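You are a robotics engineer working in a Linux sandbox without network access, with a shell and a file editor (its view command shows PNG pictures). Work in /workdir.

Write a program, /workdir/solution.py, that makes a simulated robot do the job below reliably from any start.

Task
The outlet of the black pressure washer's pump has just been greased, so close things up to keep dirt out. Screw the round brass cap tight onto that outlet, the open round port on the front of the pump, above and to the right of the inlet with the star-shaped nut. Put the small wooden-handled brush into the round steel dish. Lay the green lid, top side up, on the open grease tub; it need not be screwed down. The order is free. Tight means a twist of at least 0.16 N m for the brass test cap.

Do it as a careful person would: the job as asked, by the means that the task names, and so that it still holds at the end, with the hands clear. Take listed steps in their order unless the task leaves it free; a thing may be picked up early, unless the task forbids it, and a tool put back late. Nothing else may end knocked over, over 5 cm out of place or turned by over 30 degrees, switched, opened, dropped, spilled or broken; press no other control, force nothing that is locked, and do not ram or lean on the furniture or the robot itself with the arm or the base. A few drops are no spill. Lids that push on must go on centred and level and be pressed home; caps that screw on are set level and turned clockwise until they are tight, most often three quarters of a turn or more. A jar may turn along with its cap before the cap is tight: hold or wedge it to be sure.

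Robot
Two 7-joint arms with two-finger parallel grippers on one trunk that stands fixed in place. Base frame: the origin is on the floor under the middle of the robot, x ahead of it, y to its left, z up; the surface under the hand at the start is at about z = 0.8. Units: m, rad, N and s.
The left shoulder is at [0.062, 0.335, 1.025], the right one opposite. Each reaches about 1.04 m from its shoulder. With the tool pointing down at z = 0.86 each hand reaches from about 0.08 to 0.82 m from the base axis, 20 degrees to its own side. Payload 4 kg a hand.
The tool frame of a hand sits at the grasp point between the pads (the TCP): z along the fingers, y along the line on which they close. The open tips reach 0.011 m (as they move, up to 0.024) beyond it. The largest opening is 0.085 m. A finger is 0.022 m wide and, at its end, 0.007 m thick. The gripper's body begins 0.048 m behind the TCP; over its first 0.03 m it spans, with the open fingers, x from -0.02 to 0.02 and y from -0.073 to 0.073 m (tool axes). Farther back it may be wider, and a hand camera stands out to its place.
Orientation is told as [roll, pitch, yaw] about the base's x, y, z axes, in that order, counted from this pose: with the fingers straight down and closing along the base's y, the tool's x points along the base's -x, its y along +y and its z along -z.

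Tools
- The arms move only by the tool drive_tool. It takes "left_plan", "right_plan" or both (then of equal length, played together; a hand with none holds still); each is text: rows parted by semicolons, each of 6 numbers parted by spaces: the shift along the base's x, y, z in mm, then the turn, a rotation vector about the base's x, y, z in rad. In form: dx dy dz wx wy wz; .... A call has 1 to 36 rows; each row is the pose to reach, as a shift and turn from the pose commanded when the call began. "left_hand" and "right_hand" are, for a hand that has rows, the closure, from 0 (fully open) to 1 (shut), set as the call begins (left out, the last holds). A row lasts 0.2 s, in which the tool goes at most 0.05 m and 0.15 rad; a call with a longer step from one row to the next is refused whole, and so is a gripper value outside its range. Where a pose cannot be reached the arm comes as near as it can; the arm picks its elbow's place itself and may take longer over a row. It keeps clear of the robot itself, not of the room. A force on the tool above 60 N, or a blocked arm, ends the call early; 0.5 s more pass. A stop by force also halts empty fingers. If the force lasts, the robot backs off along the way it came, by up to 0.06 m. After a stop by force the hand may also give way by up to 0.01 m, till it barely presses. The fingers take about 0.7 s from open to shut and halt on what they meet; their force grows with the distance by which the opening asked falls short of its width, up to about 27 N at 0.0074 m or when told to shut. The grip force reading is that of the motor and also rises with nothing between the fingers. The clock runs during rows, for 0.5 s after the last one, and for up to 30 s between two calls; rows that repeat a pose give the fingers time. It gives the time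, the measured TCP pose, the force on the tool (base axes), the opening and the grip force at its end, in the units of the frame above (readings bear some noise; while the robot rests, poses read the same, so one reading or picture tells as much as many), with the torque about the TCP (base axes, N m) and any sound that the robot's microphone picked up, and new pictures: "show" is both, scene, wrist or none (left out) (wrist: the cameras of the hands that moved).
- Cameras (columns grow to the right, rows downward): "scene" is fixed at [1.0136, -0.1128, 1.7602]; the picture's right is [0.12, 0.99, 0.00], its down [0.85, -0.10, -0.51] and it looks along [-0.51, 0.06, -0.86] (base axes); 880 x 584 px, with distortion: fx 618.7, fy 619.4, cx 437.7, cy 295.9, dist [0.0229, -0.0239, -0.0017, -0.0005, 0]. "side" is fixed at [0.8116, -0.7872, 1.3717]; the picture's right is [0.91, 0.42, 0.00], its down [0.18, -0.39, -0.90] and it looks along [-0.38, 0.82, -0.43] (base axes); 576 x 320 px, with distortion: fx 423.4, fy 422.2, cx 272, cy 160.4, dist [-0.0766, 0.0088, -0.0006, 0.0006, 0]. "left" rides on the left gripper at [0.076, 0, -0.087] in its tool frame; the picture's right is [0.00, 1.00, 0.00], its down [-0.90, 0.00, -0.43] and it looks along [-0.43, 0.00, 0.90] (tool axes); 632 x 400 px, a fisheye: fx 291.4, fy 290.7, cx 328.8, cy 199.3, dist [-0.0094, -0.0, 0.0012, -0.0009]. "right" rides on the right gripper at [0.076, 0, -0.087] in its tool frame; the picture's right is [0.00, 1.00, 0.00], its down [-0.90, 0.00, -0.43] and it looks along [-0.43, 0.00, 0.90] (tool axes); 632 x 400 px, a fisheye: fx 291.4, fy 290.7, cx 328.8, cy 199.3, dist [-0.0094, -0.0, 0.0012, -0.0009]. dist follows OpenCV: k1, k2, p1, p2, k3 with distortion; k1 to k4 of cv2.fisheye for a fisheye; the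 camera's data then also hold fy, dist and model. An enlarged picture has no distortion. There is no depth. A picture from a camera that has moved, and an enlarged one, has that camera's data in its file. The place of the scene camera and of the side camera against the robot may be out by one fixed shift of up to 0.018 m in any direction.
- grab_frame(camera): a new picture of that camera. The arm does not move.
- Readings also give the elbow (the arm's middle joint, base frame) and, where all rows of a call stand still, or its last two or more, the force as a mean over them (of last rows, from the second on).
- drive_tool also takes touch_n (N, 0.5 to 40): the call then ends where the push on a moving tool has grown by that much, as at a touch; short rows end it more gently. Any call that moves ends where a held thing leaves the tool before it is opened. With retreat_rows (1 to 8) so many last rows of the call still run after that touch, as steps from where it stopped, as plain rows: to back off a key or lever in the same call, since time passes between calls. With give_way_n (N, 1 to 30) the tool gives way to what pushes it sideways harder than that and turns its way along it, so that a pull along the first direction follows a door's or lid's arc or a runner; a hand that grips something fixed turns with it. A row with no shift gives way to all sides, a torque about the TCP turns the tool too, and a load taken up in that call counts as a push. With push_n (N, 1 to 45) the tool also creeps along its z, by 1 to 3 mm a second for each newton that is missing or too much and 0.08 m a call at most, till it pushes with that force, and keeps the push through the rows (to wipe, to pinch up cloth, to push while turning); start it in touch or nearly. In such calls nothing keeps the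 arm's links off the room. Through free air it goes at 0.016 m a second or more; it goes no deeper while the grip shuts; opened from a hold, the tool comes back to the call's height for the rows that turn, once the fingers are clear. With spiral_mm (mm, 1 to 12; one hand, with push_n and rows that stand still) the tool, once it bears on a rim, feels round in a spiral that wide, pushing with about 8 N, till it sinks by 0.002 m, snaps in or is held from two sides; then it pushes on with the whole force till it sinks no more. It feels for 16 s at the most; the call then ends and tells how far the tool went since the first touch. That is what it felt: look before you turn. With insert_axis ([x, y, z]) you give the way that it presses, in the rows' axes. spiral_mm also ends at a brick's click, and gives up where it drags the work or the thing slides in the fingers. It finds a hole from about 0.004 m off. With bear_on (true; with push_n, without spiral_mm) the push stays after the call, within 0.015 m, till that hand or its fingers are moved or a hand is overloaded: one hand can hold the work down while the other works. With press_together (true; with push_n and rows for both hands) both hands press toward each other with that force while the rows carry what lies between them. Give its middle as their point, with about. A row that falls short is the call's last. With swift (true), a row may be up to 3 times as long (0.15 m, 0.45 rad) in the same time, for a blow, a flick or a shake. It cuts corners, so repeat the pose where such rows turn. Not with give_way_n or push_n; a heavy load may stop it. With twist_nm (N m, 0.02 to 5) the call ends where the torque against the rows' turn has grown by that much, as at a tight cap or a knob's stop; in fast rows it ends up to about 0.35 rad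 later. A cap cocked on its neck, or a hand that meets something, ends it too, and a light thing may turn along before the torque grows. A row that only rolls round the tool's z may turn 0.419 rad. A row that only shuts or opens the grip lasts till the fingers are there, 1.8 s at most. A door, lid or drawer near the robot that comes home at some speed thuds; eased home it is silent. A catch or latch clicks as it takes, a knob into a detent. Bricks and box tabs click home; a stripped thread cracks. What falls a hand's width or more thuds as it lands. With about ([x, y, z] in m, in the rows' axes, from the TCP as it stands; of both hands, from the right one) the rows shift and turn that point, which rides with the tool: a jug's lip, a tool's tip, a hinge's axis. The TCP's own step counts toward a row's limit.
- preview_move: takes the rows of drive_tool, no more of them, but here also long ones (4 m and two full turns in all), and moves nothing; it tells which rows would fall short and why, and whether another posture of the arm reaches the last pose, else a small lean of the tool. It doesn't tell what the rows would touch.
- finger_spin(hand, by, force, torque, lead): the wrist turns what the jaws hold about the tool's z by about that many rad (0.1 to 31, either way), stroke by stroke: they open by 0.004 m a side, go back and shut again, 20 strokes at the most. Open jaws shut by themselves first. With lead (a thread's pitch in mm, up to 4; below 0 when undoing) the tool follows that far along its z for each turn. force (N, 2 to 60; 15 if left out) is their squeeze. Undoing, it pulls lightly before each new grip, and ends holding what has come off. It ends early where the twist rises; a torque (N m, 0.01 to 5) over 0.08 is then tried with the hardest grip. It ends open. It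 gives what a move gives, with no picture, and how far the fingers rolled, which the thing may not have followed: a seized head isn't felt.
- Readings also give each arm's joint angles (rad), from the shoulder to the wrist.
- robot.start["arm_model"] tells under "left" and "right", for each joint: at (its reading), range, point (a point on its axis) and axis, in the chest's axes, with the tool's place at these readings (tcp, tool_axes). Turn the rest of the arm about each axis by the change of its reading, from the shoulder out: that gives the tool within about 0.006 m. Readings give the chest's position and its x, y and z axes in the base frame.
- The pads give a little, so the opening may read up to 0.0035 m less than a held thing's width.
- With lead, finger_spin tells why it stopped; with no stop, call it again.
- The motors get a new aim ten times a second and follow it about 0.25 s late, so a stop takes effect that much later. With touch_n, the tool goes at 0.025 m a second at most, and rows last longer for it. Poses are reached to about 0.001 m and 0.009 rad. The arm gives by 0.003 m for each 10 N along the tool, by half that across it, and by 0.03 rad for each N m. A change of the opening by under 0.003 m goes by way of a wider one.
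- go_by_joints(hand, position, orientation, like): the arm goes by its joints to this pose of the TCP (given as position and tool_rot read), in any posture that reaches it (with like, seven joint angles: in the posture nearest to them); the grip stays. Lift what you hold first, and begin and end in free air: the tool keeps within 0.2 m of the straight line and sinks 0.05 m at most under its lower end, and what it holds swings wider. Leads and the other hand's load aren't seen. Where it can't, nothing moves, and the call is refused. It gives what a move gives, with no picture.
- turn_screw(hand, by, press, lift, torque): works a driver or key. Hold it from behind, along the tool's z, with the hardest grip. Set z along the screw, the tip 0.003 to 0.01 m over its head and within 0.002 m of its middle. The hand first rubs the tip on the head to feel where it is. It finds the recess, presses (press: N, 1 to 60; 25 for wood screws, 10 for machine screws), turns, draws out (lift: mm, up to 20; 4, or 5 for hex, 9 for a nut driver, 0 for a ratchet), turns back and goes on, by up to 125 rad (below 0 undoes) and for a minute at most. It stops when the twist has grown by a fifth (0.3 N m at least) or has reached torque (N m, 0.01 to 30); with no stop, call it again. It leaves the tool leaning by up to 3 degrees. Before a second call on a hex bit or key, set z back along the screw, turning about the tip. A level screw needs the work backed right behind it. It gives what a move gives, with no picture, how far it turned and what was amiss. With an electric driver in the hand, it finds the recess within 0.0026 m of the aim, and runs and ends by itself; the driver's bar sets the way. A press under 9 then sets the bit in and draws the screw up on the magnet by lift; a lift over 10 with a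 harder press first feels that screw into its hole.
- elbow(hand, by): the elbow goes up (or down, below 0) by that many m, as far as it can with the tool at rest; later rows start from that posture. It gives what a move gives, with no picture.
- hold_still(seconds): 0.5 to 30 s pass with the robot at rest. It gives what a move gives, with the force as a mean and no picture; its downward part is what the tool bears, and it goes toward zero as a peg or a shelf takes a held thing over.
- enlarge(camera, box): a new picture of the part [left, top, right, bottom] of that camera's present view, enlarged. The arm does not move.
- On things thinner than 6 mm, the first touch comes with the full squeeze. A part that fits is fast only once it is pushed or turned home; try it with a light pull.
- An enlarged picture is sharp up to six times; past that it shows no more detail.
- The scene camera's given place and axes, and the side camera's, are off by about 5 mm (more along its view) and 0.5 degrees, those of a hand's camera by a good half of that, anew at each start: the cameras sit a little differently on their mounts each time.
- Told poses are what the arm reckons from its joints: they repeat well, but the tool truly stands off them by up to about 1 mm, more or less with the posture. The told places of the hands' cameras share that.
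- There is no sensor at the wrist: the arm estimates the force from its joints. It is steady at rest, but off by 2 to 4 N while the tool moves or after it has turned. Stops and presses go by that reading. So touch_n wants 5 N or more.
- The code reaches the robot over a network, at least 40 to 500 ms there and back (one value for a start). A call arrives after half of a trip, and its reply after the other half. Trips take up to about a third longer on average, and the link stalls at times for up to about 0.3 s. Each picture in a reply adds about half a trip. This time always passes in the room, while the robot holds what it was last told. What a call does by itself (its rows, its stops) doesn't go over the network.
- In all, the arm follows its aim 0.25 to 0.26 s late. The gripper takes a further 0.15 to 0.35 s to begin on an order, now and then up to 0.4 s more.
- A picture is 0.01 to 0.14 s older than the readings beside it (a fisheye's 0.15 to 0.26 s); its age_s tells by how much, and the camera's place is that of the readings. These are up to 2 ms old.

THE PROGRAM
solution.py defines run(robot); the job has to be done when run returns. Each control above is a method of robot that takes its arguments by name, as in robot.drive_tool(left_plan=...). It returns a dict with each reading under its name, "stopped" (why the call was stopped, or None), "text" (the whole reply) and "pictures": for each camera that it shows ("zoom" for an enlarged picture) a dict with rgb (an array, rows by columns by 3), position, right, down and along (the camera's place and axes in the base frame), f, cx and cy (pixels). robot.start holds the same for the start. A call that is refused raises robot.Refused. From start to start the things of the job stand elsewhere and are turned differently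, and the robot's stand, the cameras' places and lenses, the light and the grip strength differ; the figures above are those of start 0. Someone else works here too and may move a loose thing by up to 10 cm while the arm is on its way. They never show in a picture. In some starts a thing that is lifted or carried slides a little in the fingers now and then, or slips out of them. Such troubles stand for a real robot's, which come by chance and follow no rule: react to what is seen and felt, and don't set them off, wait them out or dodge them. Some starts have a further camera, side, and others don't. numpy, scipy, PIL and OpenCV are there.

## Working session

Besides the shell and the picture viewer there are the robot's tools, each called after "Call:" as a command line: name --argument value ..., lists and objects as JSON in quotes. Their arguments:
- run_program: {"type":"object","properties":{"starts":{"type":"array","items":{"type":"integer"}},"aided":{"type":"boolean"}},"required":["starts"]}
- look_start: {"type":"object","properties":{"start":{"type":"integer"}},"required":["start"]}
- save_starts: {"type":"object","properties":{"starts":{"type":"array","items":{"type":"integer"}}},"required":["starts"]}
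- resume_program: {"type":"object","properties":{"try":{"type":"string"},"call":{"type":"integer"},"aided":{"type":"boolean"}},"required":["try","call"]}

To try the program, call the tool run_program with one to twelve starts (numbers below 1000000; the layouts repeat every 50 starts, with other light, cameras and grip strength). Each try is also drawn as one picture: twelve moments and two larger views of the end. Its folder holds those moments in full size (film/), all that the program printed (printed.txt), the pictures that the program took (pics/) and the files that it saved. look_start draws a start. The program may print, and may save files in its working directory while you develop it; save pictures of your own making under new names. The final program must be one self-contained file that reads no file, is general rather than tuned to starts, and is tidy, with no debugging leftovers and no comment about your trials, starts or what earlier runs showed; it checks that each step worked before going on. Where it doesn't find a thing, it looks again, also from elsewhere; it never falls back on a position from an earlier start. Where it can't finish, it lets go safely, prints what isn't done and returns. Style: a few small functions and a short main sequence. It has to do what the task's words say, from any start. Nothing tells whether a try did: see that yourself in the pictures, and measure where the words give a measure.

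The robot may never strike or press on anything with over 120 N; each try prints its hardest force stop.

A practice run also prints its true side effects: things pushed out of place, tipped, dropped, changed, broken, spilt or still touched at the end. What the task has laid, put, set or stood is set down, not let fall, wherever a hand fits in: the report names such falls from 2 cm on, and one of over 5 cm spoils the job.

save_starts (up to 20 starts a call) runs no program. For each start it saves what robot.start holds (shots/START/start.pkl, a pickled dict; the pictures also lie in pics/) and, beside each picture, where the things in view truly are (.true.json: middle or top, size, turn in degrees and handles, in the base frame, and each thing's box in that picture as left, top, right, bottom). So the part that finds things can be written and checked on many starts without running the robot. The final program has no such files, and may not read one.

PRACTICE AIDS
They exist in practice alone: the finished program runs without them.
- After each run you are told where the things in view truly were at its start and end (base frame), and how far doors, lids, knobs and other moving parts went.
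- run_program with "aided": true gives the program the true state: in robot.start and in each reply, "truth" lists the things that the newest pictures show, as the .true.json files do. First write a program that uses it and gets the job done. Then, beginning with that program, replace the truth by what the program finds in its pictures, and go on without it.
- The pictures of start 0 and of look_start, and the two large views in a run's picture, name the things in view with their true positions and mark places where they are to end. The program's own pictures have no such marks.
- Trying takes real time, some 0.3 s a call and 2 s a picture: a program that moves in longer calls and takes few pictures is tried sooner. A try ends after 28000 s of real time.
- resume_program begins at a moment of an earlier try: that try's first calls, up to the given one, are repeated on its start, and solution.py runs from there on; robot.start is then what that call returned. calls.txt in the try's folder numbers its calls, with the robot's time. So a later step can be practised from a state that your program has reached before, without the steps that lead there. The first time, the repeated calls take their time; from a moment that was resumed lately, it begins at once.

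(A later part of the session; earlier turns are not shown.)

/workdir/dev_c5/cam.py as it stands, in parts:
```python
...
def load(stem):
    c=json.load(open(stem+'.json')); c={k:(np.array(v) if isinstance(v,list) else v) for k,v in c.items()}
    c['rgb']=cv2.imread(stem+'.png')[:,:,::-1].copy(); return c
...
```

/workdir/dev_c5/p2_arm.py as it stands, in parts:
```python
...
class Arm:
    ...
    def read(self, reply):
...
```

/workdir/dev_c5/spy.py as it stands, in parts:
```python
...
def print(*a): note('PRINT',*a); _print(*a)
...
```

Call:
run_program --starts '[80,86,88,89,125,126]' --aided true

```text
start 80: the program ran to its end; ended at 798 s after 306 calls; force stops 0; side effects: none; picture: runs/025_start80/film.png
truly, at the start (base frame, m): small grease brush middle [0.586, -0.185, 0.804], turned 82.0 degrees; parts dish top [0.508, -0.357, 0.814], turned -95.0 degrees; pressure washer middle [0.824, -0.175, 0.929], turned -90.0 degrees; lid of the grease tub middle [0.354, 0.399, 0.805], turned 31.0 degrees; tub of silicone grease middle [0.426, 0.142, 0.82], turned -59.0 degrees; brass test cap middle [0.47, -0.07, 0.809], turned -90.0 degrees
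truly, at the end (base frame, m): small grease brush middle [0.506, -0.365, 0.833], turned 75.0 degrees; parts dish top [0.508, -0.357, 0.814], turned -95.0 degrees; pressure washer middle [0.824, -0.175, 0.929], turned -90.0 degrees; lid of the grease tub middle [0.427, 0.141, 0.839], turned -42.0 degrees; tub of silicone grease middle [0.427, 0.141, 0.82], turned -59.0 degrees; steel parts dish middle [0.508, -0.357, 0.821], turned -95.0 degrees; washer switch middle [0.734, -0.272, 0.929], turned to 0.0 degrees (shut 0.0, open 90.0); cotton-tipped drying swab middle [0.65, -0.575, 0.804], turned -90.0 degrees; blue rag middle [0.692, 0.346, 0.804], its own corners [[0.555, 0.446, 0.803], [0.596, 0.21, 0.804], [0.829, 0.251, 0.803], [0.793, 0.48, 0.803]], 100% lying open
truly, parts that move: washer switch turns from 0 (shut) to 90 (open) degrees: 0 at the start, 0 to 0 on the way, 0 at the end; washer hood turns from 0 (shut) to 100 (open) degrees: -0 at the start, -0 to -0 on the way, -0 at the end; inlet swivel nut turns from 0 (shut) to 360 (open) degrees: -0 at the start, -0 to -0 on the way, 0 at the end; pressure knob turns from 0 (shut) to 270 (open) degrees: 0 at the start, 0 to 0 on the way, 0 at the end; upper middle drawer of the work bench slides from 0 (shut) to 360 (open) mm: 0 at the start, 0 to 0 on the way, 0 at the end; release sleeve of the hose coupler slides from 0 (shut) to 5 (open) mm: -0 at the start, -0 to -0 on the way, -0 at the end; gauge needle turns from 0 (shut) to 270 (open) degrees: -0 at the start, -0 to -0 on the way, -0 at the end; motor fan turns from 0 (shut) to 360 (open) degrees: 0 at the start, 0 to 0 on the way, -0 at the end
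Trying again: the cap slipped out of the fingers
Trying again: the cap slipped out of the fingers
Trying again: the cap slipped out of the fingers
Trying again: the cap slipped out of the fingers
All done.

start 86: the program ran to its end; ended at 438 s after 132 calls; force stops 0; side effects: none; picture: runs/025_start86/film.png
truly, at the start (base frame, m): small grease brush middle [0.636, -0.185, 0.804], turned 82.0 degrees; parts dish top [0.418, -0.455, 0.814], turned -51.0 degrees; pressure washer middle [0.874, -0.175, 0.929], turned -90.0 degrees; lid of the grease tub middle [0.475, 0.307, 0.805], turned -33.0 degrees; tub of silicone grease middle [0.436, 0.057, 0.82], turned -7.0 degrees
truly, at the end (base frame, m): small grease brush middle [0.417, -0.463, 0.833], turned 75.0 degrees; parts dish top [0.418, -0.455, 0.814], turned -51.0 degrees; pressure washer middle [0.874, -0.175, 0.929], turned -90.0 degrees; lid of the grease tub middle [0.436, 0.057, 0.839], turned -33.0 degrees; tub of silicone grease middle [0.436, 0.057, 0.82], turned -7.0 degrees; steel parts dish middle [0.418, -0.455, 0.821], turned -51.0 degrees
truly, parts that move: washer switch turns from 0 (shut) to 90 (open) degrees: 0 at the start, 0 to 0 on the way, 0 at the end; washer hood turns from 0 (shut) to 100 (open) degrees: -0 at the start, -0 to -0 on the way, -0 at the end; upper middle drawer of the work bench slides from 0 (shut) to 360 (open) mm: 0 at the start, 0 to 0 on the way, 0 at the end; inlet swivel nut turns from 0 (shut) to 360 (open) degrees: -0 at the start, -0 to -0 on the way, 0 at the end; pressure knob turns from 0 (shut) to 270 (open) degrees: 0 at the start, 0 to 0 on the way, 0 at the end; lower middle drawer of the work bench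 slides from 0 (shut) to 360 (open) mm: 0 at the start, 0 to 0 on the way, 0 at the end; release sleeve of the hose coupler slides from 0 (shut) to 5 (open) mm: -0 at the start, -0 to -0 on the way, -0 at the end; gauge needle turns from 0 (shut) to 270 (open) degrees: -0 at the start, -0 to -0 on the way, -0 at the end
All done.

start 88: the program ran to its end; ended at 399 s after 133 calls; force stops 0; side effects: none; picture: runs/025_start88/film.png
truly, at the start (base frame, m): small grease brush middle [0.586, -0.135, 0.804], turned 82.0 degrees; parts dish top [0.363, -0.28, 0.814], turned 4.0 degrees; pressure washer middle [0.824, -0.125, 0.929], turned -90.0 degrees; lid of the grease tub middle [0.335, 0.189, 0.805], turned -150.0 degrees; tub of silicone grease middle [0.348, -0.025, 0.82], turned 68.0 degrees; steel parts dish middle [0.363, -0.28, 0.821], turned 4.0 degrees; brass test cap middle [0.47, -0.02, 0.809], turned -90.0 degrees
truly, at the end (base frame, m): small grease brush middle [0.365, -0.289, 0.833], turned 90.0 degrees; parts dish top [0.363, -0.28, 0.814], turned 4.0 degrees; pressure washer middle [0.824, -0.125, 0.929], turned -90.0 degrees; lid of the grease tub middle [0.348, -0.025, 0.839], turned -120.0 degrees; tub of silicone grease middle [0.348, -0.025, 0.82], turned 68.0 degrees; steel parts dish middle [0.363, -0.28, 0.821], turned 4.0 degrees; hose nipple for the inlet middle [0.585, 0.23, 0.821], turned -90.0 degrees; cotton-tipped drying swab middle [0.65, -0.525, 0.804], turned -90.0 degrees; blue rag middle [0.692, 0.396, 0.804], its own corners [[0.555, 0.496, 0.803], [0.596, 0.26, 0.804], [0.829, 0.301, 0.803], [0.793, 0.53, 0.803]], 100% lying open; washer switch middle [0.734, -0.222, 0.929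], turned to 0.0 degrees (shut 0.0, open 90.0)
truly, parts that move: washer switch turns from 0 (shut) to 90 (open) degrees: 0 at the start, 0 to 0 on the way, 0 at the end; washer hood turns from 0 (shut) to 100 (open) degrees: -0 at the start, -0 to -0 on the way, -0 at the end; pressure knob turns from 0 (shut) to 270 (open) degrees: 0 at the start, 0 to 0 on the way, 0 at the end; inlet swivel nut turns from 0 (shut) to 360 (open) degrees: -0 at the start, -0 to -0 on the way, 0 at the end; upper middle drawer of the work bench slides from 0 (shut) to 360 (open) mm: 0 at the start, 0 to 0 on the way, 0 at the end; release sleeve of the hose coupler slides from 0 (shut) to 5 (open) mm: -0 at the start, -0 to -0 on the way, -0 at the end; gauge needle turns from 0 (shut) to 270 (open) degrees: -0 at the start, -0 to -0 on the way, -0 at the end; upper right drawer of the work bench slides from 0 (shut) to 360 (open) mm: 0 at the start, 0 to 0 on the way, 0 at the end
All done.

start 89: the program ran to its end; ended at 420 s after 132 calls; force stops 0; side effects: none; picture: runs/025_start89/film.png
truly, at the start (base frame, m): small grease brush middle [0.586, -0.235, 0.804], turned 82.0 degrees; parts dish top [0.482, -0.482, 0.814], turned -59.0 degrees; pressure washer middle [0.824, -0.225, 0.929], turned -90.0 degrees; lid of the grease tub middle [0.46, 0.385, 0.805], turned 116.0 degrees; tub of silicone grease middle [0.53, -0.036, 0.82], turned 114.0 degrees
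truly, at the end (base frame, m): small grease brush middle [0.479, -0.49, 0.833], turned 75.0 degrees; parts dish top [0.482, -0.482, 0.814], turned -59.0 degrees; pressure washer middle [0.824, -0.225, 0.929], turned -90.0 degrees; lid of the grease tub middle [0.53, -0.036, 0.839], turned 115.0 degrees; tub of silicone grease middle [0.53, -0.036, 0.82], turned 114.0 degrees; steel parts dish middle [0.482, -0.482, 0.821], turned -59.0 degrees; washer switch middle [0.734, -0.322, 0.929], turned to 0.0 degrees (shut 0.0, open 90.0)
truly, parts that move: washer switch turns from 0 (shut) to 90 (open) degrees: 0 at the start, 0 to 0 on the way, 0 at the end; inlet swivel nut turns from 0 (shut) to 360 (open) degrees: -0 at the start, -0 to -0 on the way, -0 at the end; pressure knob turns from 0 (shut) to 270 (open) degrees: 0 at the start, 0 to 0 on the way, 0 at the end; washer hood turns from 0 (shut) to 100 (open) degrees: -0 at the start, -0 to -0 on the way, -0 at the end; upper middle drawer of the work bench slides from 0 (shut) to 360 (open) mm: 0 at the start, 0 to 0 on the way, 0 at the end; lower middle drawer of the work bench slides from 0 (shut) to 360 (open) mm: 0 at the start, 0 to 0 on the way, 0 at the end; release sleeve of the hose coupler slides from 0 (shut) to 5 (open) mm: -0 at the start, -0 to -0 on the way, -0 at the end; gauge needle turns from 0 (shut) to 270 (open) degrees: -0 at the start, -0 to -0 on the way, -0 at the end
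All done.

start 125: the program ran to its end; ended at 450 s after 133 calls; force stops 0; side effects: none; picture: runs/025_start125/film.png
truly, at the start (base frame, m): small grease brush middle [0.586, -0.135, 0.804], turned 82.0 degrees; parts dish top [0.413, -0.295, 0.814], turned -146.0 degrees; pressure washer middle [0.824, -0.125, 0.929], turned -90.0 degrees; lid of the grease tub middle [0.39, 0.442, 0.805], turned -162.0 degrees; tub of silicone grease middle [0.375, 0.047, 0.82], turned 56.0 degrees; steel parts dish middle [0.413, -0.295, 0.821], turned -146.0 degrees; brass test cap middle [0.47, -0.02, 0.809], turned -90.0 degrees
truly, at the end (base frame, m): small grease brush middle [0.413, -0.303, 0.833], turned 90.0 degrees; parts dish top [0.413, -0.295, 0.814], turned -146.0 degrees; pressure washer middle [0.824, -0.125, 0.929], turned -90.0 degrees; lid of the grease tub middle [0.375, 0.047, 0.839], turned -163.0 degrees; tub of silicone grease middle [0.375, 0.047, 0.82], turned 56.0 degrees; steel parts dish middle [0.413, -0.295, 0.821], turned -146.0 degrees; hose nipple for the inlet middle [0.585, 0.23, 0.821], turned -90.0 degrees; cotton-tipped drying swab middle [0.65, -0.525, 0.804], turned -90.0 degrees; washer switch middle [0.734, -0.222, 0.929], turned to 0.0 degrees (shut 0.0, open 90.0); blue rag middle [0.692, 0.396, 0.804], its own corners [[0.555, 0.496, 0.803], [0.596, 0.26, 0.804], [0.829, 0.301, 0.803], [0.793, 0.53, 0.803]], 100% lying open
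truly, parts that move: washer switch turns from 0 (shut) to 90 (open) degrees: 0 at the start, 0 to 0 on the way, 0 at the end; washer hood turns from 0 (shut) to 100 (open) degrees: -0 at the start, -0 to -0 on the way, -0 at the end; pressure knob turns from 0 (shut) to 270 (open) degrees: 0 at the start, 0 to 0 on the way, 0 at the end; inlet swivel nut turns from 0 (shut) to 360 (open) degrees: -0 at the start, -0 to -0 on the way, 0 at the end; upper middle drawer of the work bench slides from 0 (shut) to 360 (open) mm: 0 at the start, 0 to 0 on the way, 0 at the end; release sleeve of the hose coupler slides from 0 (shut) to 5 (open) mm: -0 at the start, -0 to -0 on the way, -0 at the end; gauge needle turns from 0 (shut) to 270 (open) degrees: -0 at the start, -0 to -0 on the way, -0 at the end; upper right drawer of the work bench slides from 0 (shut) to 360 (open) mm: 0 at the start, 0 to 0 on the way, 0 at the end
All done.

start 126: the program ran to its end; ended at 390 s after 133 calls; force stops 0; side effects: none; picture: runs/025_start126/film.png
truly, at the start (base frame, m): small grease brush middle [0.586, -0.185, 0.804], turned 82.0 degrees; parts dish top [0.404, -0.26, 0.814], turned -72.0 degrees; pressure washer middle [0.824, -0.174, 0.929], turned -90.0 degrees; lid of the grease tub middle [0.394, 0.174, 0.805], turned 125.0 degrees; tub of silicone grease middle [0.534, 0.081, 0.82], turned -26.0 degrees; steel parts dish middle [0.404, -0.26, 0.821], turned -72.0 degrees; brass test cap middle [0.47, -0.07, 0.809], turned -90.0 degrees
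truly, at the end (base frame, m): small grease brush middle [0.404, -0.267, 0.833], turned 90.0 degrees; parts dish top [0.404, -0.26, 0.814], turned -72.0 degrees; pressure washer middle [0.824, -0.174, 0.929], turned -90.0 degrees; lid of the grease tub middle [0.534, 0.081, 0.839], turned 124.0 degrees; tub of silicone grease middle [0.534, 0.081, 0.82], turned -26.0 degrees; steel parts dish middle [0.404, -0.26, 0.821], turned -72.0 degrees; washer switch middle [0.734, -0.272, 0.929], turned to 0.0 degrees (shut 0.0, open 90.0); cotton-tipped drying swab middle [0.65, -0.575, 0.804], turned -90.0 degrees; blue rag middle [0.691, 0.346, 0.804], its own corners [[0.555, 0.446, 0.803], [0.596, 0.21, 0.804], [0.829, 0.251, 0.803], [0.793, 0.48, 0.803]], 100% lying open
truly, parts that move: washer switch turns from 0 (shut) to 90 (open) degrees: 0 at the start, 0 to 0 on the way, 0 at the end; washer hood turns from 0 (shut) to 100 (open) degrees: -0 at the start, -0 to -0 on the way, -0 at the end; inlet swivel nut turns from 0 (shut) to 360 (open) degrees: -0 at the start, -0 to -0 on the way, 0 at the end; pressure knob turns from 0 (shut) to 270 (open) degrees: 0 at the start, 0 to 0 on the way, 0 at the end; upper middle drawer of the work bench slides from 0 (shut) to 360 (open) mm: 0 at the start, 0 to 0 on the way, 0 at the end; release sleeve of the hose coupler slides from 0 (shut) to 5 (open) mm: -0 at the start, -0 to -0 on the way, -0 at the end; gauge needle turns from 0 (shut) to 270 (open) degrees: -0 at the start, -0 to -0 on the way, -0 at the end; lower middle drawer of the work bench slides from 0 (shut) to 360 (open) mm: 0 at the start, 0 to 0 on the way, 0 at the end
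All done.
```

```bash
cd /workdir; python dev/chk.py 'runs/025*' v; grep -h "look_at_outlet outlet" runs/025*/notes.txt | cut -c1-130; cat runs/025_start80/notes.txt | sed -n '28,200p' | cut -c1-170
```

```text
025_start80 307 cap [ 3.  -0.5 -0. ] lid [ 0.  0. 19.] t0 brush [-2. -8. 12.] [('9.442', 'the twist at the wrist rose ')]
       185 pick cap 0.41 [-0.7  1.6  1.6]
       90 stop cap_outlet/start_thread/travel/skirt/move: stopped in row 5 (right hand): the held thing left the tool; the commanded pose is now the measured
       90 PRINT Trying again: the cap slipped out of the fingers
       141 PRINT Trying again: the cap slipped out of the fingers
       142 stop clear_hands: stopped in row 1 (right hand): the held thing left the tool; the commanded pose is now the measured one
       189 PRINT Trying again: the cap slipped out of the fingers
       190 stop clear_hands: stopped in row 1 (right hand): the held thing left the tool; the commanded pose is now the measured one
       239 stop cap_outlet/start_thread/travel/skirt/move: stopped in row 7 (right hand): the held thing left the tool; the commanded pose is now the measure
       239 PRINT Trying again: the cap slipped out of the fingers
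025_start86 133 cap [ 3.  -0.5 -0. ] lid [ 0.  0. 19.] t0 brush [-1. -8. 12.] [('9.442', 'the twist at the wrist rose ')]
       59 stop stow_brush/fetch/pick/feel: stopped in row 34 (right hand): the force on the tool changed by as much as was asked; the commanded pose now
025_start88 134 cap [ 3.  -0.5 -0. ] lid [ 0.  0. 19.] t0 brush [ 2. -9. 12.] [('9.46', 'the twist at the wrist rose ')]
       11 look_at_outlet outlet 0.67 [-0.6 -3.2 -2.8]
025_start89 133 cap [ 3.  -0.5 -0. ] lid [ 0.  0. 19.] t0 brush [-3. -8. 12.] [('9.442', 'the twist at the wrist rose ')]
       11 look_at_outlet outlet 0.64 [ 1.2 -3.9 -2.4]
025_start125 134 cap [ 3.  -0.5 -0. ] lid [ 0.  0. 19.] t0 brush [ 0. -8. 12.] [('9.442', 'the twist at the wrist rose ')]
       11 look_at_outlet outlet 0.70 [-1.8 -0.1 -7.8]
025_start126 134 cap [ 3.  -1.5 -0. ] lid [ 0.  0. 19.] t0 brush [ 0. -7. 12.] [('9.442', 'the twist at the wrist rose ')]
 11 fit look_at_outlet outlet 0.70 [0.7482, -0.0016, 0.9572] tilt 90.0 | err [-1.8, -0.1, -7.8] true tilt None
 78 fit look_at_outlet outlet 0.66 [0.7496, -0.0007, 0.9649] tilt 90.0 | err [-0.4, 0.8, -0.1] true tilt None
 11 fit look_at_outlet outlet 0.71 [0.7464, -0.0521, 0.9656] tilt 90.0 | err [-3.6, -1.6, 0.6] true tilt None
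 78 fit look_at_outlet outlet 0.72 [0.7481, -0.0508, 0.9636] tilt 90.0 | err [-1.9, -0.3, -1.4] true tilt None
 11 fit look_at_outlet outlet 0.73 [0.7534, -0.0527, 0.964] tilt 90.0 | err [3.4, -1.2, -1.0] true tilt None
 77 fit look_at_outlet outlet 0.70 [0.7482, -0.0512, 0.9643] tilt 90.0 | err [-1.8, 0.3, -0.7] true tilt None
 96 fit look_at_outlet outlet 0.72 [0.7492, -0.0507, 0.9648] tilt 90.0 | err [-0.8, 0.8, -0.2] true tilt None
125 fit look_at_outlet outlet 0.74 [0.7484, -0.0509, 0.9648] tilt 90.0 | err [-1.6, 0.6, -0.2] true tilt None
147 fit look_at_outlet outlet 0.72 [0.7481, -0.0509, 0.9643] tilt 90.0 | err [-1.9, 0.6, -0.7] true tilt None
176 fit look_at_outlet outlet 0.75 [0.749, -0.0511, 0.9649] tilt 90.0 | err [-1.0, 0.4, -0.1] true tilt None
195 fit look_at_outlet outlet 0.73 [0.7492, -0.0518, 0.9653] tilt 90.0 | err [-0.8, -0.3, 0.3] true tilt None
226 fit look_at_outlet outlet 0.72 [0.7483, -0.0514, 0.9643] tilt 90.0 | err [-1.7, 0.1, -0.7] true tilt None
245 fit look_at_outlet outlet 0.73 [0.7492, -0.0511, 0.9648] tilt 90.0 | err [-0.8, 0.4, -0.2] true tilt None
 11 fit look_at_outlet outlet 0.67 [0.8032, -0.0501, 0.9656] tilt 90.0 | err [3.2, 1.4, 0.6] true tilt None
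 77 fit look_at_outlet outlet 0.67 [0.7997, -0.0501, 0.9642] tilt 90.0 | err [-0.3, 1.4, -0.8] true tilt None
 11 fit look_at_outlet outlet 0.67 [0.7494, -0.0047, 0.9622] tilt 90.0 | err [-0.6, -3.2, -2.8] true tilt None
 78 fit look_at_outlet outlet 0.65 [0.7503, -0.0043, 0.9634] tilt 90.0 | err [0.3, -2.8, -1.6] true tilt None
 11 fit look_at_outlet outlet 0.64 [0.7512, -0.1054, 0.9626] tilt 90.0 | err [1.2, -3.9, -2.4] true tilt None
 77 fit look_at_outlet outlet 0.61 [0.7476, -0.1029, 0.9634] tilt 90.0 | err [-2.4, -1.4, -1.6] true tilt None
 83 fit measure cap 0.69 [0.4699, -0.0694, 0.8104] tilt 1.9 | err [-0.1, 0.6, 1.4] true tilt 0
 83 fit measure cap 0.69 [0.4698, -0.0694, 0.8103] tilt 1.9 | err [-0.2, 0.6, 1.3] true tilt 0
 86 fit pick cap 0.67 [0.47, -0.069, 0.8108] tilt 1.9 | err [0.0, 1.0, 1.8] true tilt 0
 90 stop cap_outlet/start_thread/travel/skirt/move: stopped in row 5 (right hand): the held thing left the tool; the commanded pose is now the measured one
 90 PRINT Trying again: the cap slipped out of the fingers
 96 fit look_at_outlet cap 0.01 [0.7601, -0.0545, 0.9683] tilt 90.0 | err [265.1, 7.5, 159.3] true tilt 180
 96 fit look_at_outlet outlet 0.72 [0.7492, -0.0507, 0.9648] tilt 90.0 | err [-0.8, 0.8, -0.2] true tilt None
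108 fit measure cap 0.66 [0.4952, -0.0608, 0.8109] tilt 177.3 | err [0.2, 1.2, 1.9] true tilt 180
108 fit measure cap 0.66 [0.4952, -0.0608, 0.8109] tilt 177.5 | err [0.2, 1.2, 1.9] true tilt 180
111 fit pick cap 0.76 [0.494, -0.0593, 0.8113] tilt 177.5 | err [-1.0, 2.7, 2.3] true tilt 180
119 stop cap_outlet/fetch/set_down/put/feel: stopped in row 28 (right hand): the force on the tool changed by as much as was asked; the commanded pose now 
125 fit look_at_outlet cap 0.01 [0.7602, -0.0479, 0.9688] tilt 90.0 | err [203.2, -133.9, 153.8] true tilt 90
125 fit look_at_outlet outlet 0.74 [0.7484, -0.0509, 0.9648] tilt 90.0 | err [-1.6, 0.6, -0.2] true tilt None
131 fit measure cap 0.51 [0.5571, 0.0858, 0.816] tilt 90.3 | err [0.1, -0.2, 1.0] true tilt 90
131 fit measure cap 0.51 [0.557, 0.0857, 0.816] tilt 90.4 | err [0.0, -0.3, 1.0] true tilt 90
134 fit pick cap 0.68 [0.5567, 0.0874, 0.8176] tilt 90.4 | err [-0.3, 1.4, 2.6] true tilt 90
141 PRINT Trying again: the cap slipped out of the fingers
142 stop clear_hands: stopped in row 1 (right hand): the held thing left the tool; the commanded pose is now the measured one
147 fit look_at_outlet cap 0.01 [0.7604, -0.0482, 0.9686] tilt 90.0 | err [196.4, -92.2, 153.6] true tilt 90
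147 fit look_at_outlet outlet 0.72 [0.7481, -0.0509, 0.9643] tilt 90.0 | err [-1.9, 0.6, -0.7] true tilt None
159 fit measure cap 0.58 [0.5643, 0.0442, 0.8142] tilt 90.1 | err [0.3, 0.2, -0.8] true tilt 90
159 fit measure cap 0.58 [0.5643, 0.0442, 0.8142] tilt 90.0 | err [0.3, 0.2, -0.8] true tilt 90
162 fit pick cap 0.57 [0.5642, 0.0446, 0.8162] tilt 90.0 | err [0.2, 0.6, 1.2] true tilt 90
170 stop cap_outlet/fetch/set_down/put/feel: stopped in row 29 (right hand): the force on the tool changed by as much as was asked; the commanded pose now 
176 fit look_at_outlet cap 0.01 [0.7595, -0.0482, 0.9683] tilt 90.0 | err [204.5, -151.2, 159.3] true tilt 0
176 fit look_at_outlet outlet 0.75 [0.749, -0.0511, 0.9649] tilt 90.0 | err [-1.0, 0.4, -0.1] true tilt None
182 fit measure cap 0.73 [0.5547, 0.1039, 0.8094] tilt 2.4 | err [-0.3, 0.9, 0.4] true tilt 0
182 fit measure cap 0.74 [0.5547, 0.1039, 0.8095] tilt 2.3 | err [-0.3, 0.9, 0.5] true tilt 0
185 fit pick cap 0.41 [0.5543, 0.1046, 0.8106] tilt 2.3 | err [-0.7, 1.6, 1.6] true tilt 0
189 PRINT Trying again: the cap slipped out of the fingers
190 stop clear_hands: stopped in row 1 (right hand): the held thing left the tool; the commanded pose is now the measured one
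195 fit look_at_outlet cap 0.01 [0.7601, -0.049, 0.9689] tilt 90.0 | err [404.1, -345.0, 153.9] true tilt 90
195 fit look_at_outlet outlet 0.73 [0.7492, -0.0518, 0.9653] tilt 90.0 | err [-0.8, -0.3, 0.3] true tilt None
207 fit measure cap 0.49 [0.3564, 0.2968, 0.8151] tilt 89.8 | err [0.4, 0.8, 0.1] true tilt 90
207 fit measure cap 0.49 [0.3564, 0.2968, 0.8152] tilt 89.8 | err [0.4, 0.8, 0.2] true tilt 90
210 fit pick cap 0.71 [0.3565, 0.297, 0.8154] tilt 89.8 | err [0.5, 1.0, 0.4] true tilt 90
218 stop cap_outlet/fetch/set_down/put/feel: stopped in row 29 (left hand): the force on the tool changed by as much as was asked; the commanded pose now l
226 fit look_at_outlet cap 0.01 [0.7612, -0.0489, 0.9691] tilt 90.0 | err [207.2, 101.1, 160.1] true tilt 0
226 fit look_at_outlet outlet 0.72 [0.7483, -0.0514, 0.9643] tilt 90.0 | err [-1.7, 0.1, -0.7] true tilt None
232 fit measure cap 0.67 [0.5535, -0.1493, 0.8098] tilt 1.8 | err [-0.5, 0.7, 0.8] true tilt 0
232 fit measure cap 0.67 [0.5535, -0.1493, 0.8099] tilt 1.9 | err [-0.5, 0.7, 0.9] true tilt 0
235 fit pick cap 0.73 [0.5533, -0.1489, 0.8111] tilt 1.9 | err [-0.7, 1.1, 2.1] true tilt 0
239 stop cap_outlet/start_thread/travel/skirt/move: stopped in row 7 (right hand): the held thing left the tool; the commanded pose is now the measured one
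239 PRINT Trying again: the cap slipped out of the fingers
245 fit look_at_outlet cap 0.01 [0.7603, -0.055, 0.9683] tilt 90.0 | err [213.3, 70.0, 159.3] true tilt 0
245 fit look_at_outlet outlet 0.73 [0.7492, -0.0511, 0.9648] tilt 90.0 | err [-0.8, 0.4, -0.2] true tilt None
257 fit measure cap 0.71 [0.5473, -0.1245, 0.81] tilt 2.0 | err [0.3, 0.5, 1.0] true tilt 0
257 fit measure cap 0.71 [0.5473, -0.1245, 0.8099] tilt 2.0 | err [0.3, 0.5, 0.9] true tilt 0
260 fit pick cap 0.68 [0.5478, -0.1238, 0.8113] tilt 2.0 | err [0.8, 1.2, 2.3] true tilt 0
266 fit look_at_load cap 0.69 [0.7206, -0.0496, 0.9663] tilt 89.1 | err [-0.4, 0.4, 0.3] true tilt 90
268 stop cap_outlet/start_thread/press_in: stopped in row 3 (right hand): it sank and bears again, or is held from two sides; the commanded pose is now t
277 fit look_at_outlet cap 0.64 [0.7503, -0.0512, 0.9647] tilt 90.0 | err [-0.7, 0.8, -0.3] true tilt 90
281 stop cap_outlet/tighten: the twist at the wrist rose to the torque asked for
284 fit look_at_outlet cap 0.63 [0.7526, -0.0508, 0.9649] tilt 90.0 | err [-0.4, 1.2, -0.1] true tilt 90
292 fit measure lid 0.82 [0.4276, 0.1424, 0.8389] tilt 0.6 | err [0.6, 1.4, -0.1] true tilt 0
292 fit measure lid 0.82 [0.4276, 0.1424, 0.8389] tilt 0.5 | err [0.6, 1.4, -0.1] true tilt 0
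298 fit measure brush 0.88 [0.501, -0.3841, 0.8389] tilt 102.2 | err [0.3, 0.4, 1.6] true tilt 26
298 fit measure brush 0.88 [0.501, -0.3842, 0.8389] tilt 102.2 | err [0.3, 0.4, 1.5] true tilt 26
298 fit stow_brush dish 0.72 [0.5079, -0.3565, 0.841] tilt 0.0 | err [-0.1, 0.5, 1.0] true tilt 0
301 fit look_at_outlet cap 0.62 [0.7529, -0.0515, 0.9649] tilt 90.0 | err [-0.1, 0.5, -0.1] true tilt 90
306 PRINT All done.
```

```bash
cd /workdir; python - <<'E'
import pickle,glob,re,numpy as np
from scipy.spatial.transform import Rotation as Rot
np.set_printoptions(precision=1,suppress=True,linewidth=220)
for run in sorted(glob.glob('runs/02[01245]*')):
    L=pickle.load(open(run+'/log.pkl','rb'))
    for side in('left','right'):
      for name in('cap','lid','brush'):
        last=None;t0=None
        for e in L:
            if side+'_position' not in e: continue
            p=np.array(e[side+'_position']); R=Rot.from_euler('xyz',e[side+'_tool_rot']).as_matrix()@np.diag([-1,1,-1])
            t=e['truth'].get(name); g=e[side+'_grip_force']; w=e[side+'_gripper_width']
            if last is not None and (g<4 or w<last[1]/2):
                if not re.search('release|tighten',e['tag']): print(run[5:],e['n'],name,'DROP from',last[0],'g',last[2],'w',last[1],'t since grasp %.1f..%.1f'%(last[3]-t0,e['time_s']-t0),e['tag'][-40:],'z %.3f'%p[2])
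                last=None;continue
            if t is None: continue
            q=R.T@(t['centre']-p)*1000
            if g>8 and w>.003 and np.linalg.norm(q)<45:
                if last is None: t0=e['time_s']
                elif np.linalg.norm(q-last[0])>2.5 and not re.search('feel|press_in|tighten|thread$|set_fingers',e['tag']): print(run[5:],e['n'],name,'slide',last[0],'->',q,'g',g,'t %.1f'%(e['time_s']-t0),e['tag'][-40:])
                last=(q,w,g,e['time_s'])
E
```

```text
020_start1 87 cap DROP from [ 0.3  0.3 16.5] g 34.7 w 0.0287 t since grasp 1.2..2.9 cap_outlet/fetch/pick/move z 0.885
020_start1 111 cap DROP from [ 1.5 -0.1 18.7] g 34.7 w 0.0296 t since grasp 1.2..3.1 cap_outlet/fetch/pick/move z 0.885
021_start10 79 brush DROP from [20.1 -0.7 21. ] g 34.7 w 0.0083 t since grasp 2.8..5.9 ow_brush/measure_below/travel/skirt/move z 0.885
021_start11 103 cap DROP from [-0.8 -0.3 15.9] g 37.3 w 0.0288 t since grasp 3.6..6.4 ap_outlet/start_thread/travel/skirt/move z 0.950
021_start13 38 lid DROP from [ 0.7 -0.3 15.9] g 30.4 w 0.0708 t since grasp 2.9..6.8 tub/fetch/set_down/put/travel/skirt/move z 0.881
021_start13 56 lid slide [-3.5  0.2 11.5] -> [-3.3 -0.3  6.9] g 30.6 t 5.5 over_tub/measure_below/travel/skirt/move
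021_start13 59 lid slide [-3.3 -0.3  6.9] -> [-3.8  0.2  2.9] g 30.1 t 8.1 cover_tub/put/travel/skirt/move
021_start13 107 cap slide [-0.9 -0.  16.4] -> [ 0.3 -0.1 19.7] g 30.5 t 8.5 ap_outlet/start_thread/travel/skirt/move
021_start14 96 cap DROP from [ 0.6 -0.6 16.8] g 41.7 w 0.03 t since grasp 3.1..5.3 ap_outlet/start_thread/travel/skirt/move z 0.951
021_start16 44 lid slide [-1.3  0.2 13.3] -> [-1.  -0.1  8.1] g 30.9 t 6.1 over_tub/measure_below/travel/skirt/move
021_start31 54 lid DROP from [-0.  -0.8 12.7] g 23.9 w 0.0712 t since grasp 3.1..5.8 over_tub/measure_below/travel/skirt/move z 0.885
021_start31 145 cap DROP from [ 1.2  0.8 21. ] g 23.9 w 0.03 t since grasp 23.3..24.8 cap_outlet/start_thread/move z 0.963
021_start32 55 lid DROP from [-3.1 15.8 26.1] g 40.5 w 0.0379 t since grasp 1.2..2.5 cover_tub/fetch/pick/move z 0.884
021_start32 209 cap slide [-0.9 -0.6 17.8] -> [ 3.5  2.7 16.3] g 44.0 t 9.0 ap_outlet/start_thread/travel/skirt/move
021_start9 94 cap DROP from [-0.4  1.1 21.6] g 21.4 w 0.03 t since grasp 38.2..39.8 cap_outlet/start_thread/move z 0.962
022_start32 87 cap slide [-1.  -0.7 17.9] -> [ 2.4  2.  15. ] g 43.9 t 9.0 ap_outlet/start_thread/travel/skirt/move
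022_start34 102 cap DROP from [-0.6 -0.6 18.2] g 31.1 w 0.0288 t since grasp 1.3..3.0 cap_outlet/fetch/pick/move z 0.885
024_start65 104 cap DROP from [ 0.2 -0.  16.9] g 31.4 w 0.0288 t since grasp 1.2..3.2 cap_outlet/fetch/pick/move z 0.885
024_start75 100 cap DROP from [ 1.7  0.4 17. ] g 37.0 w 0.0288 t since grasp 42.9..46.1 ear_hands/set_down/put/travel/skirt/move z 0.887
024_start75 125 cap DROP from [-0.2 -0.2 17.4] g 36.6 w 0.03 t since grasp 2.8..5.5 ap_outlet/start_thread/travel/skirt/move z 0.950
024_start79 84 cap DROP from [-0.6  0.3 16.8] g 26.8 w 0.0299 t since grasp 1.2..3.2 cap_outlet/fetch/pick/move z 0.885
024_start79 108 cap DROP from [-0.7 -0.5 16.9] g 26.7 w 0.0287 t since grasp 1.3..2.9 cap_outlet/fetch/pick/move z 0.885
025_start80 90 cap DROP from [-1.6  0.5 17.3] g 20.2 w 0.03 t since grasp 2.7..4.6 ap_outlet/start_thread/travel/skirt/move z 0.949
025_start80 141 cap DROP from [-0.9 -0.5 18. ] g 20.3 w 0.0295 t since grasp 2.9..5.6 let/fetch/set_down/put/travel/skirt/move z 0.889
025_start80 189 cap DROP from [-0.6  0.4 17.8] g 21.3 w 0.03 t since grasp 2.7..5.3 ap_outlet/start_thread/travel/skirt/move z 0.950
025_start80 239 cap DROP from [-1.8 -0.2 16.8] g 20.6 w 0.03 t since grasp 2.7..4.6 ap_outlet/start_thread/travel/skirt/move z 0.951
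```

```bash
cd /workdir; python - <<'E'
import pickle,glob,re,numpy as np
np.set_printoptions(precision=3,suppress=True,linewidth=220)
for run in sorted(glob.glob('runs/0[12]*')):
    try: L=pickle.load(open(run+'/log.pkl','rb')); N=open(run+'/notes.txt').read()
    except Exception: continue
    for m in re.finditer(r'(\d+) PRINT Trying again: the cap slipped',N):
        n=int(m.group(1)); p=L[n].get('right_position')
        seq=[(e['n'],e['truth']['cap']['centre'],e['truth']['cap']['tilt']) for e in L[n:n+25] if 'cap' in e['truth']]
        if seq: print(run[5:],n,np.array(p),'first',seq[0],'rest',seq[min(len(seq)-1,4)])
        else: print(run[5:],n,np.array(p),'never seen')
E
```

```text
020_start1 87 [ 0.421 -0.12   0.885] first (87, [0.352, -0.09, 0.81], 180) rest (94, [0.352, -0.09, 0.809], 180)
020_start1 111 [ 0.345 -0.086  0.885] first (111, [0.35, -0.087, 0.809], 180) rest (118, [0.35, -0.087, 0.809], 180)
021_start11 103 [ 0.451 -0.08   0.95 ] first (103, [0.44, -0.088, 0.809], 0) rest (111, [0.44, -0.088, 0.809], 0)
021_start14 96 [ 0.45  -0.081  0.951] first (96, [0.443, -0.065, 0.809], 0) rest (103, [0.443, -0.065, 0.809], 0)
021_start31 145 [ 0.758 -0.051  0.963] first (145, [0.8, -0.052, 0.965], 90) rest (151, [0.8, -0.052, 0.965], 90)
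021_start9 94 [ 0.756 -0.098  0.962] first (94, [0.8, -0.102, 0.965], 90) rest (100, [0.8, -0.102, 0.965], 90)
022_start34 102 [ 0.42  -0.071  0.885] first (102, [0.407, -0.088, 0.809], 0) rest (108, [0.407, -0.088, 0.809], 0)
024_start65 104 [ 0.471 -0.02   0.885] first (104, [0.476, -0.018, 0.809], 0) rest (110, [0.476, -0.018, 0.809], 0)
024_start75 100 [0.561 0.125 0.887] first (100, [0.566, 0.078, 0.809], 0) rest (106, [0.566, 0.078, 0.809], 0)
024_start75 125 [ 0.45  -0.081  0.95 ] first (125, [0.473, -0.033, 0.815], 90) rest (131, [0.473, -0.033, 0.815], 90)
024_start79 84 [ 0.471 -0.07   0.885] first (84, [0.465, -0.069, 0.809], 0) rest (90, [0.465, -0.069, 0.809], 0)
024_start79 108 [ 0.466 -0.069  0.885] first (108, [0.51, -0.079, 0.81], 2) rest (115, [0.509, -0.079, 0.809], 0)
025_start80 90 [ 0.45  -0.08   0.949] first (90, [0.495, -0.062, 0.809], 180) rest (96, [0.495, -0.062, 0.809], 180)
025_start80 141 [0.562 0.088 0.889] first (141, [0.574, 0.06, 0.815], 90) rest (147, [0.564, 0.044, 0.815], 90)
025_start80 189 [ 0.45 -0.08  0.95] first (189, [0.408, -0.003, 0.815], 90) rest (193, [0.356, 0.296, 0.815], 90)
025_start80 239 [ 0.449 -0.079  0.951] first (239, [0.547, -0.125, 0.809], 0) rest (245, [0.547, -0.125, 0.809], 0)
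```

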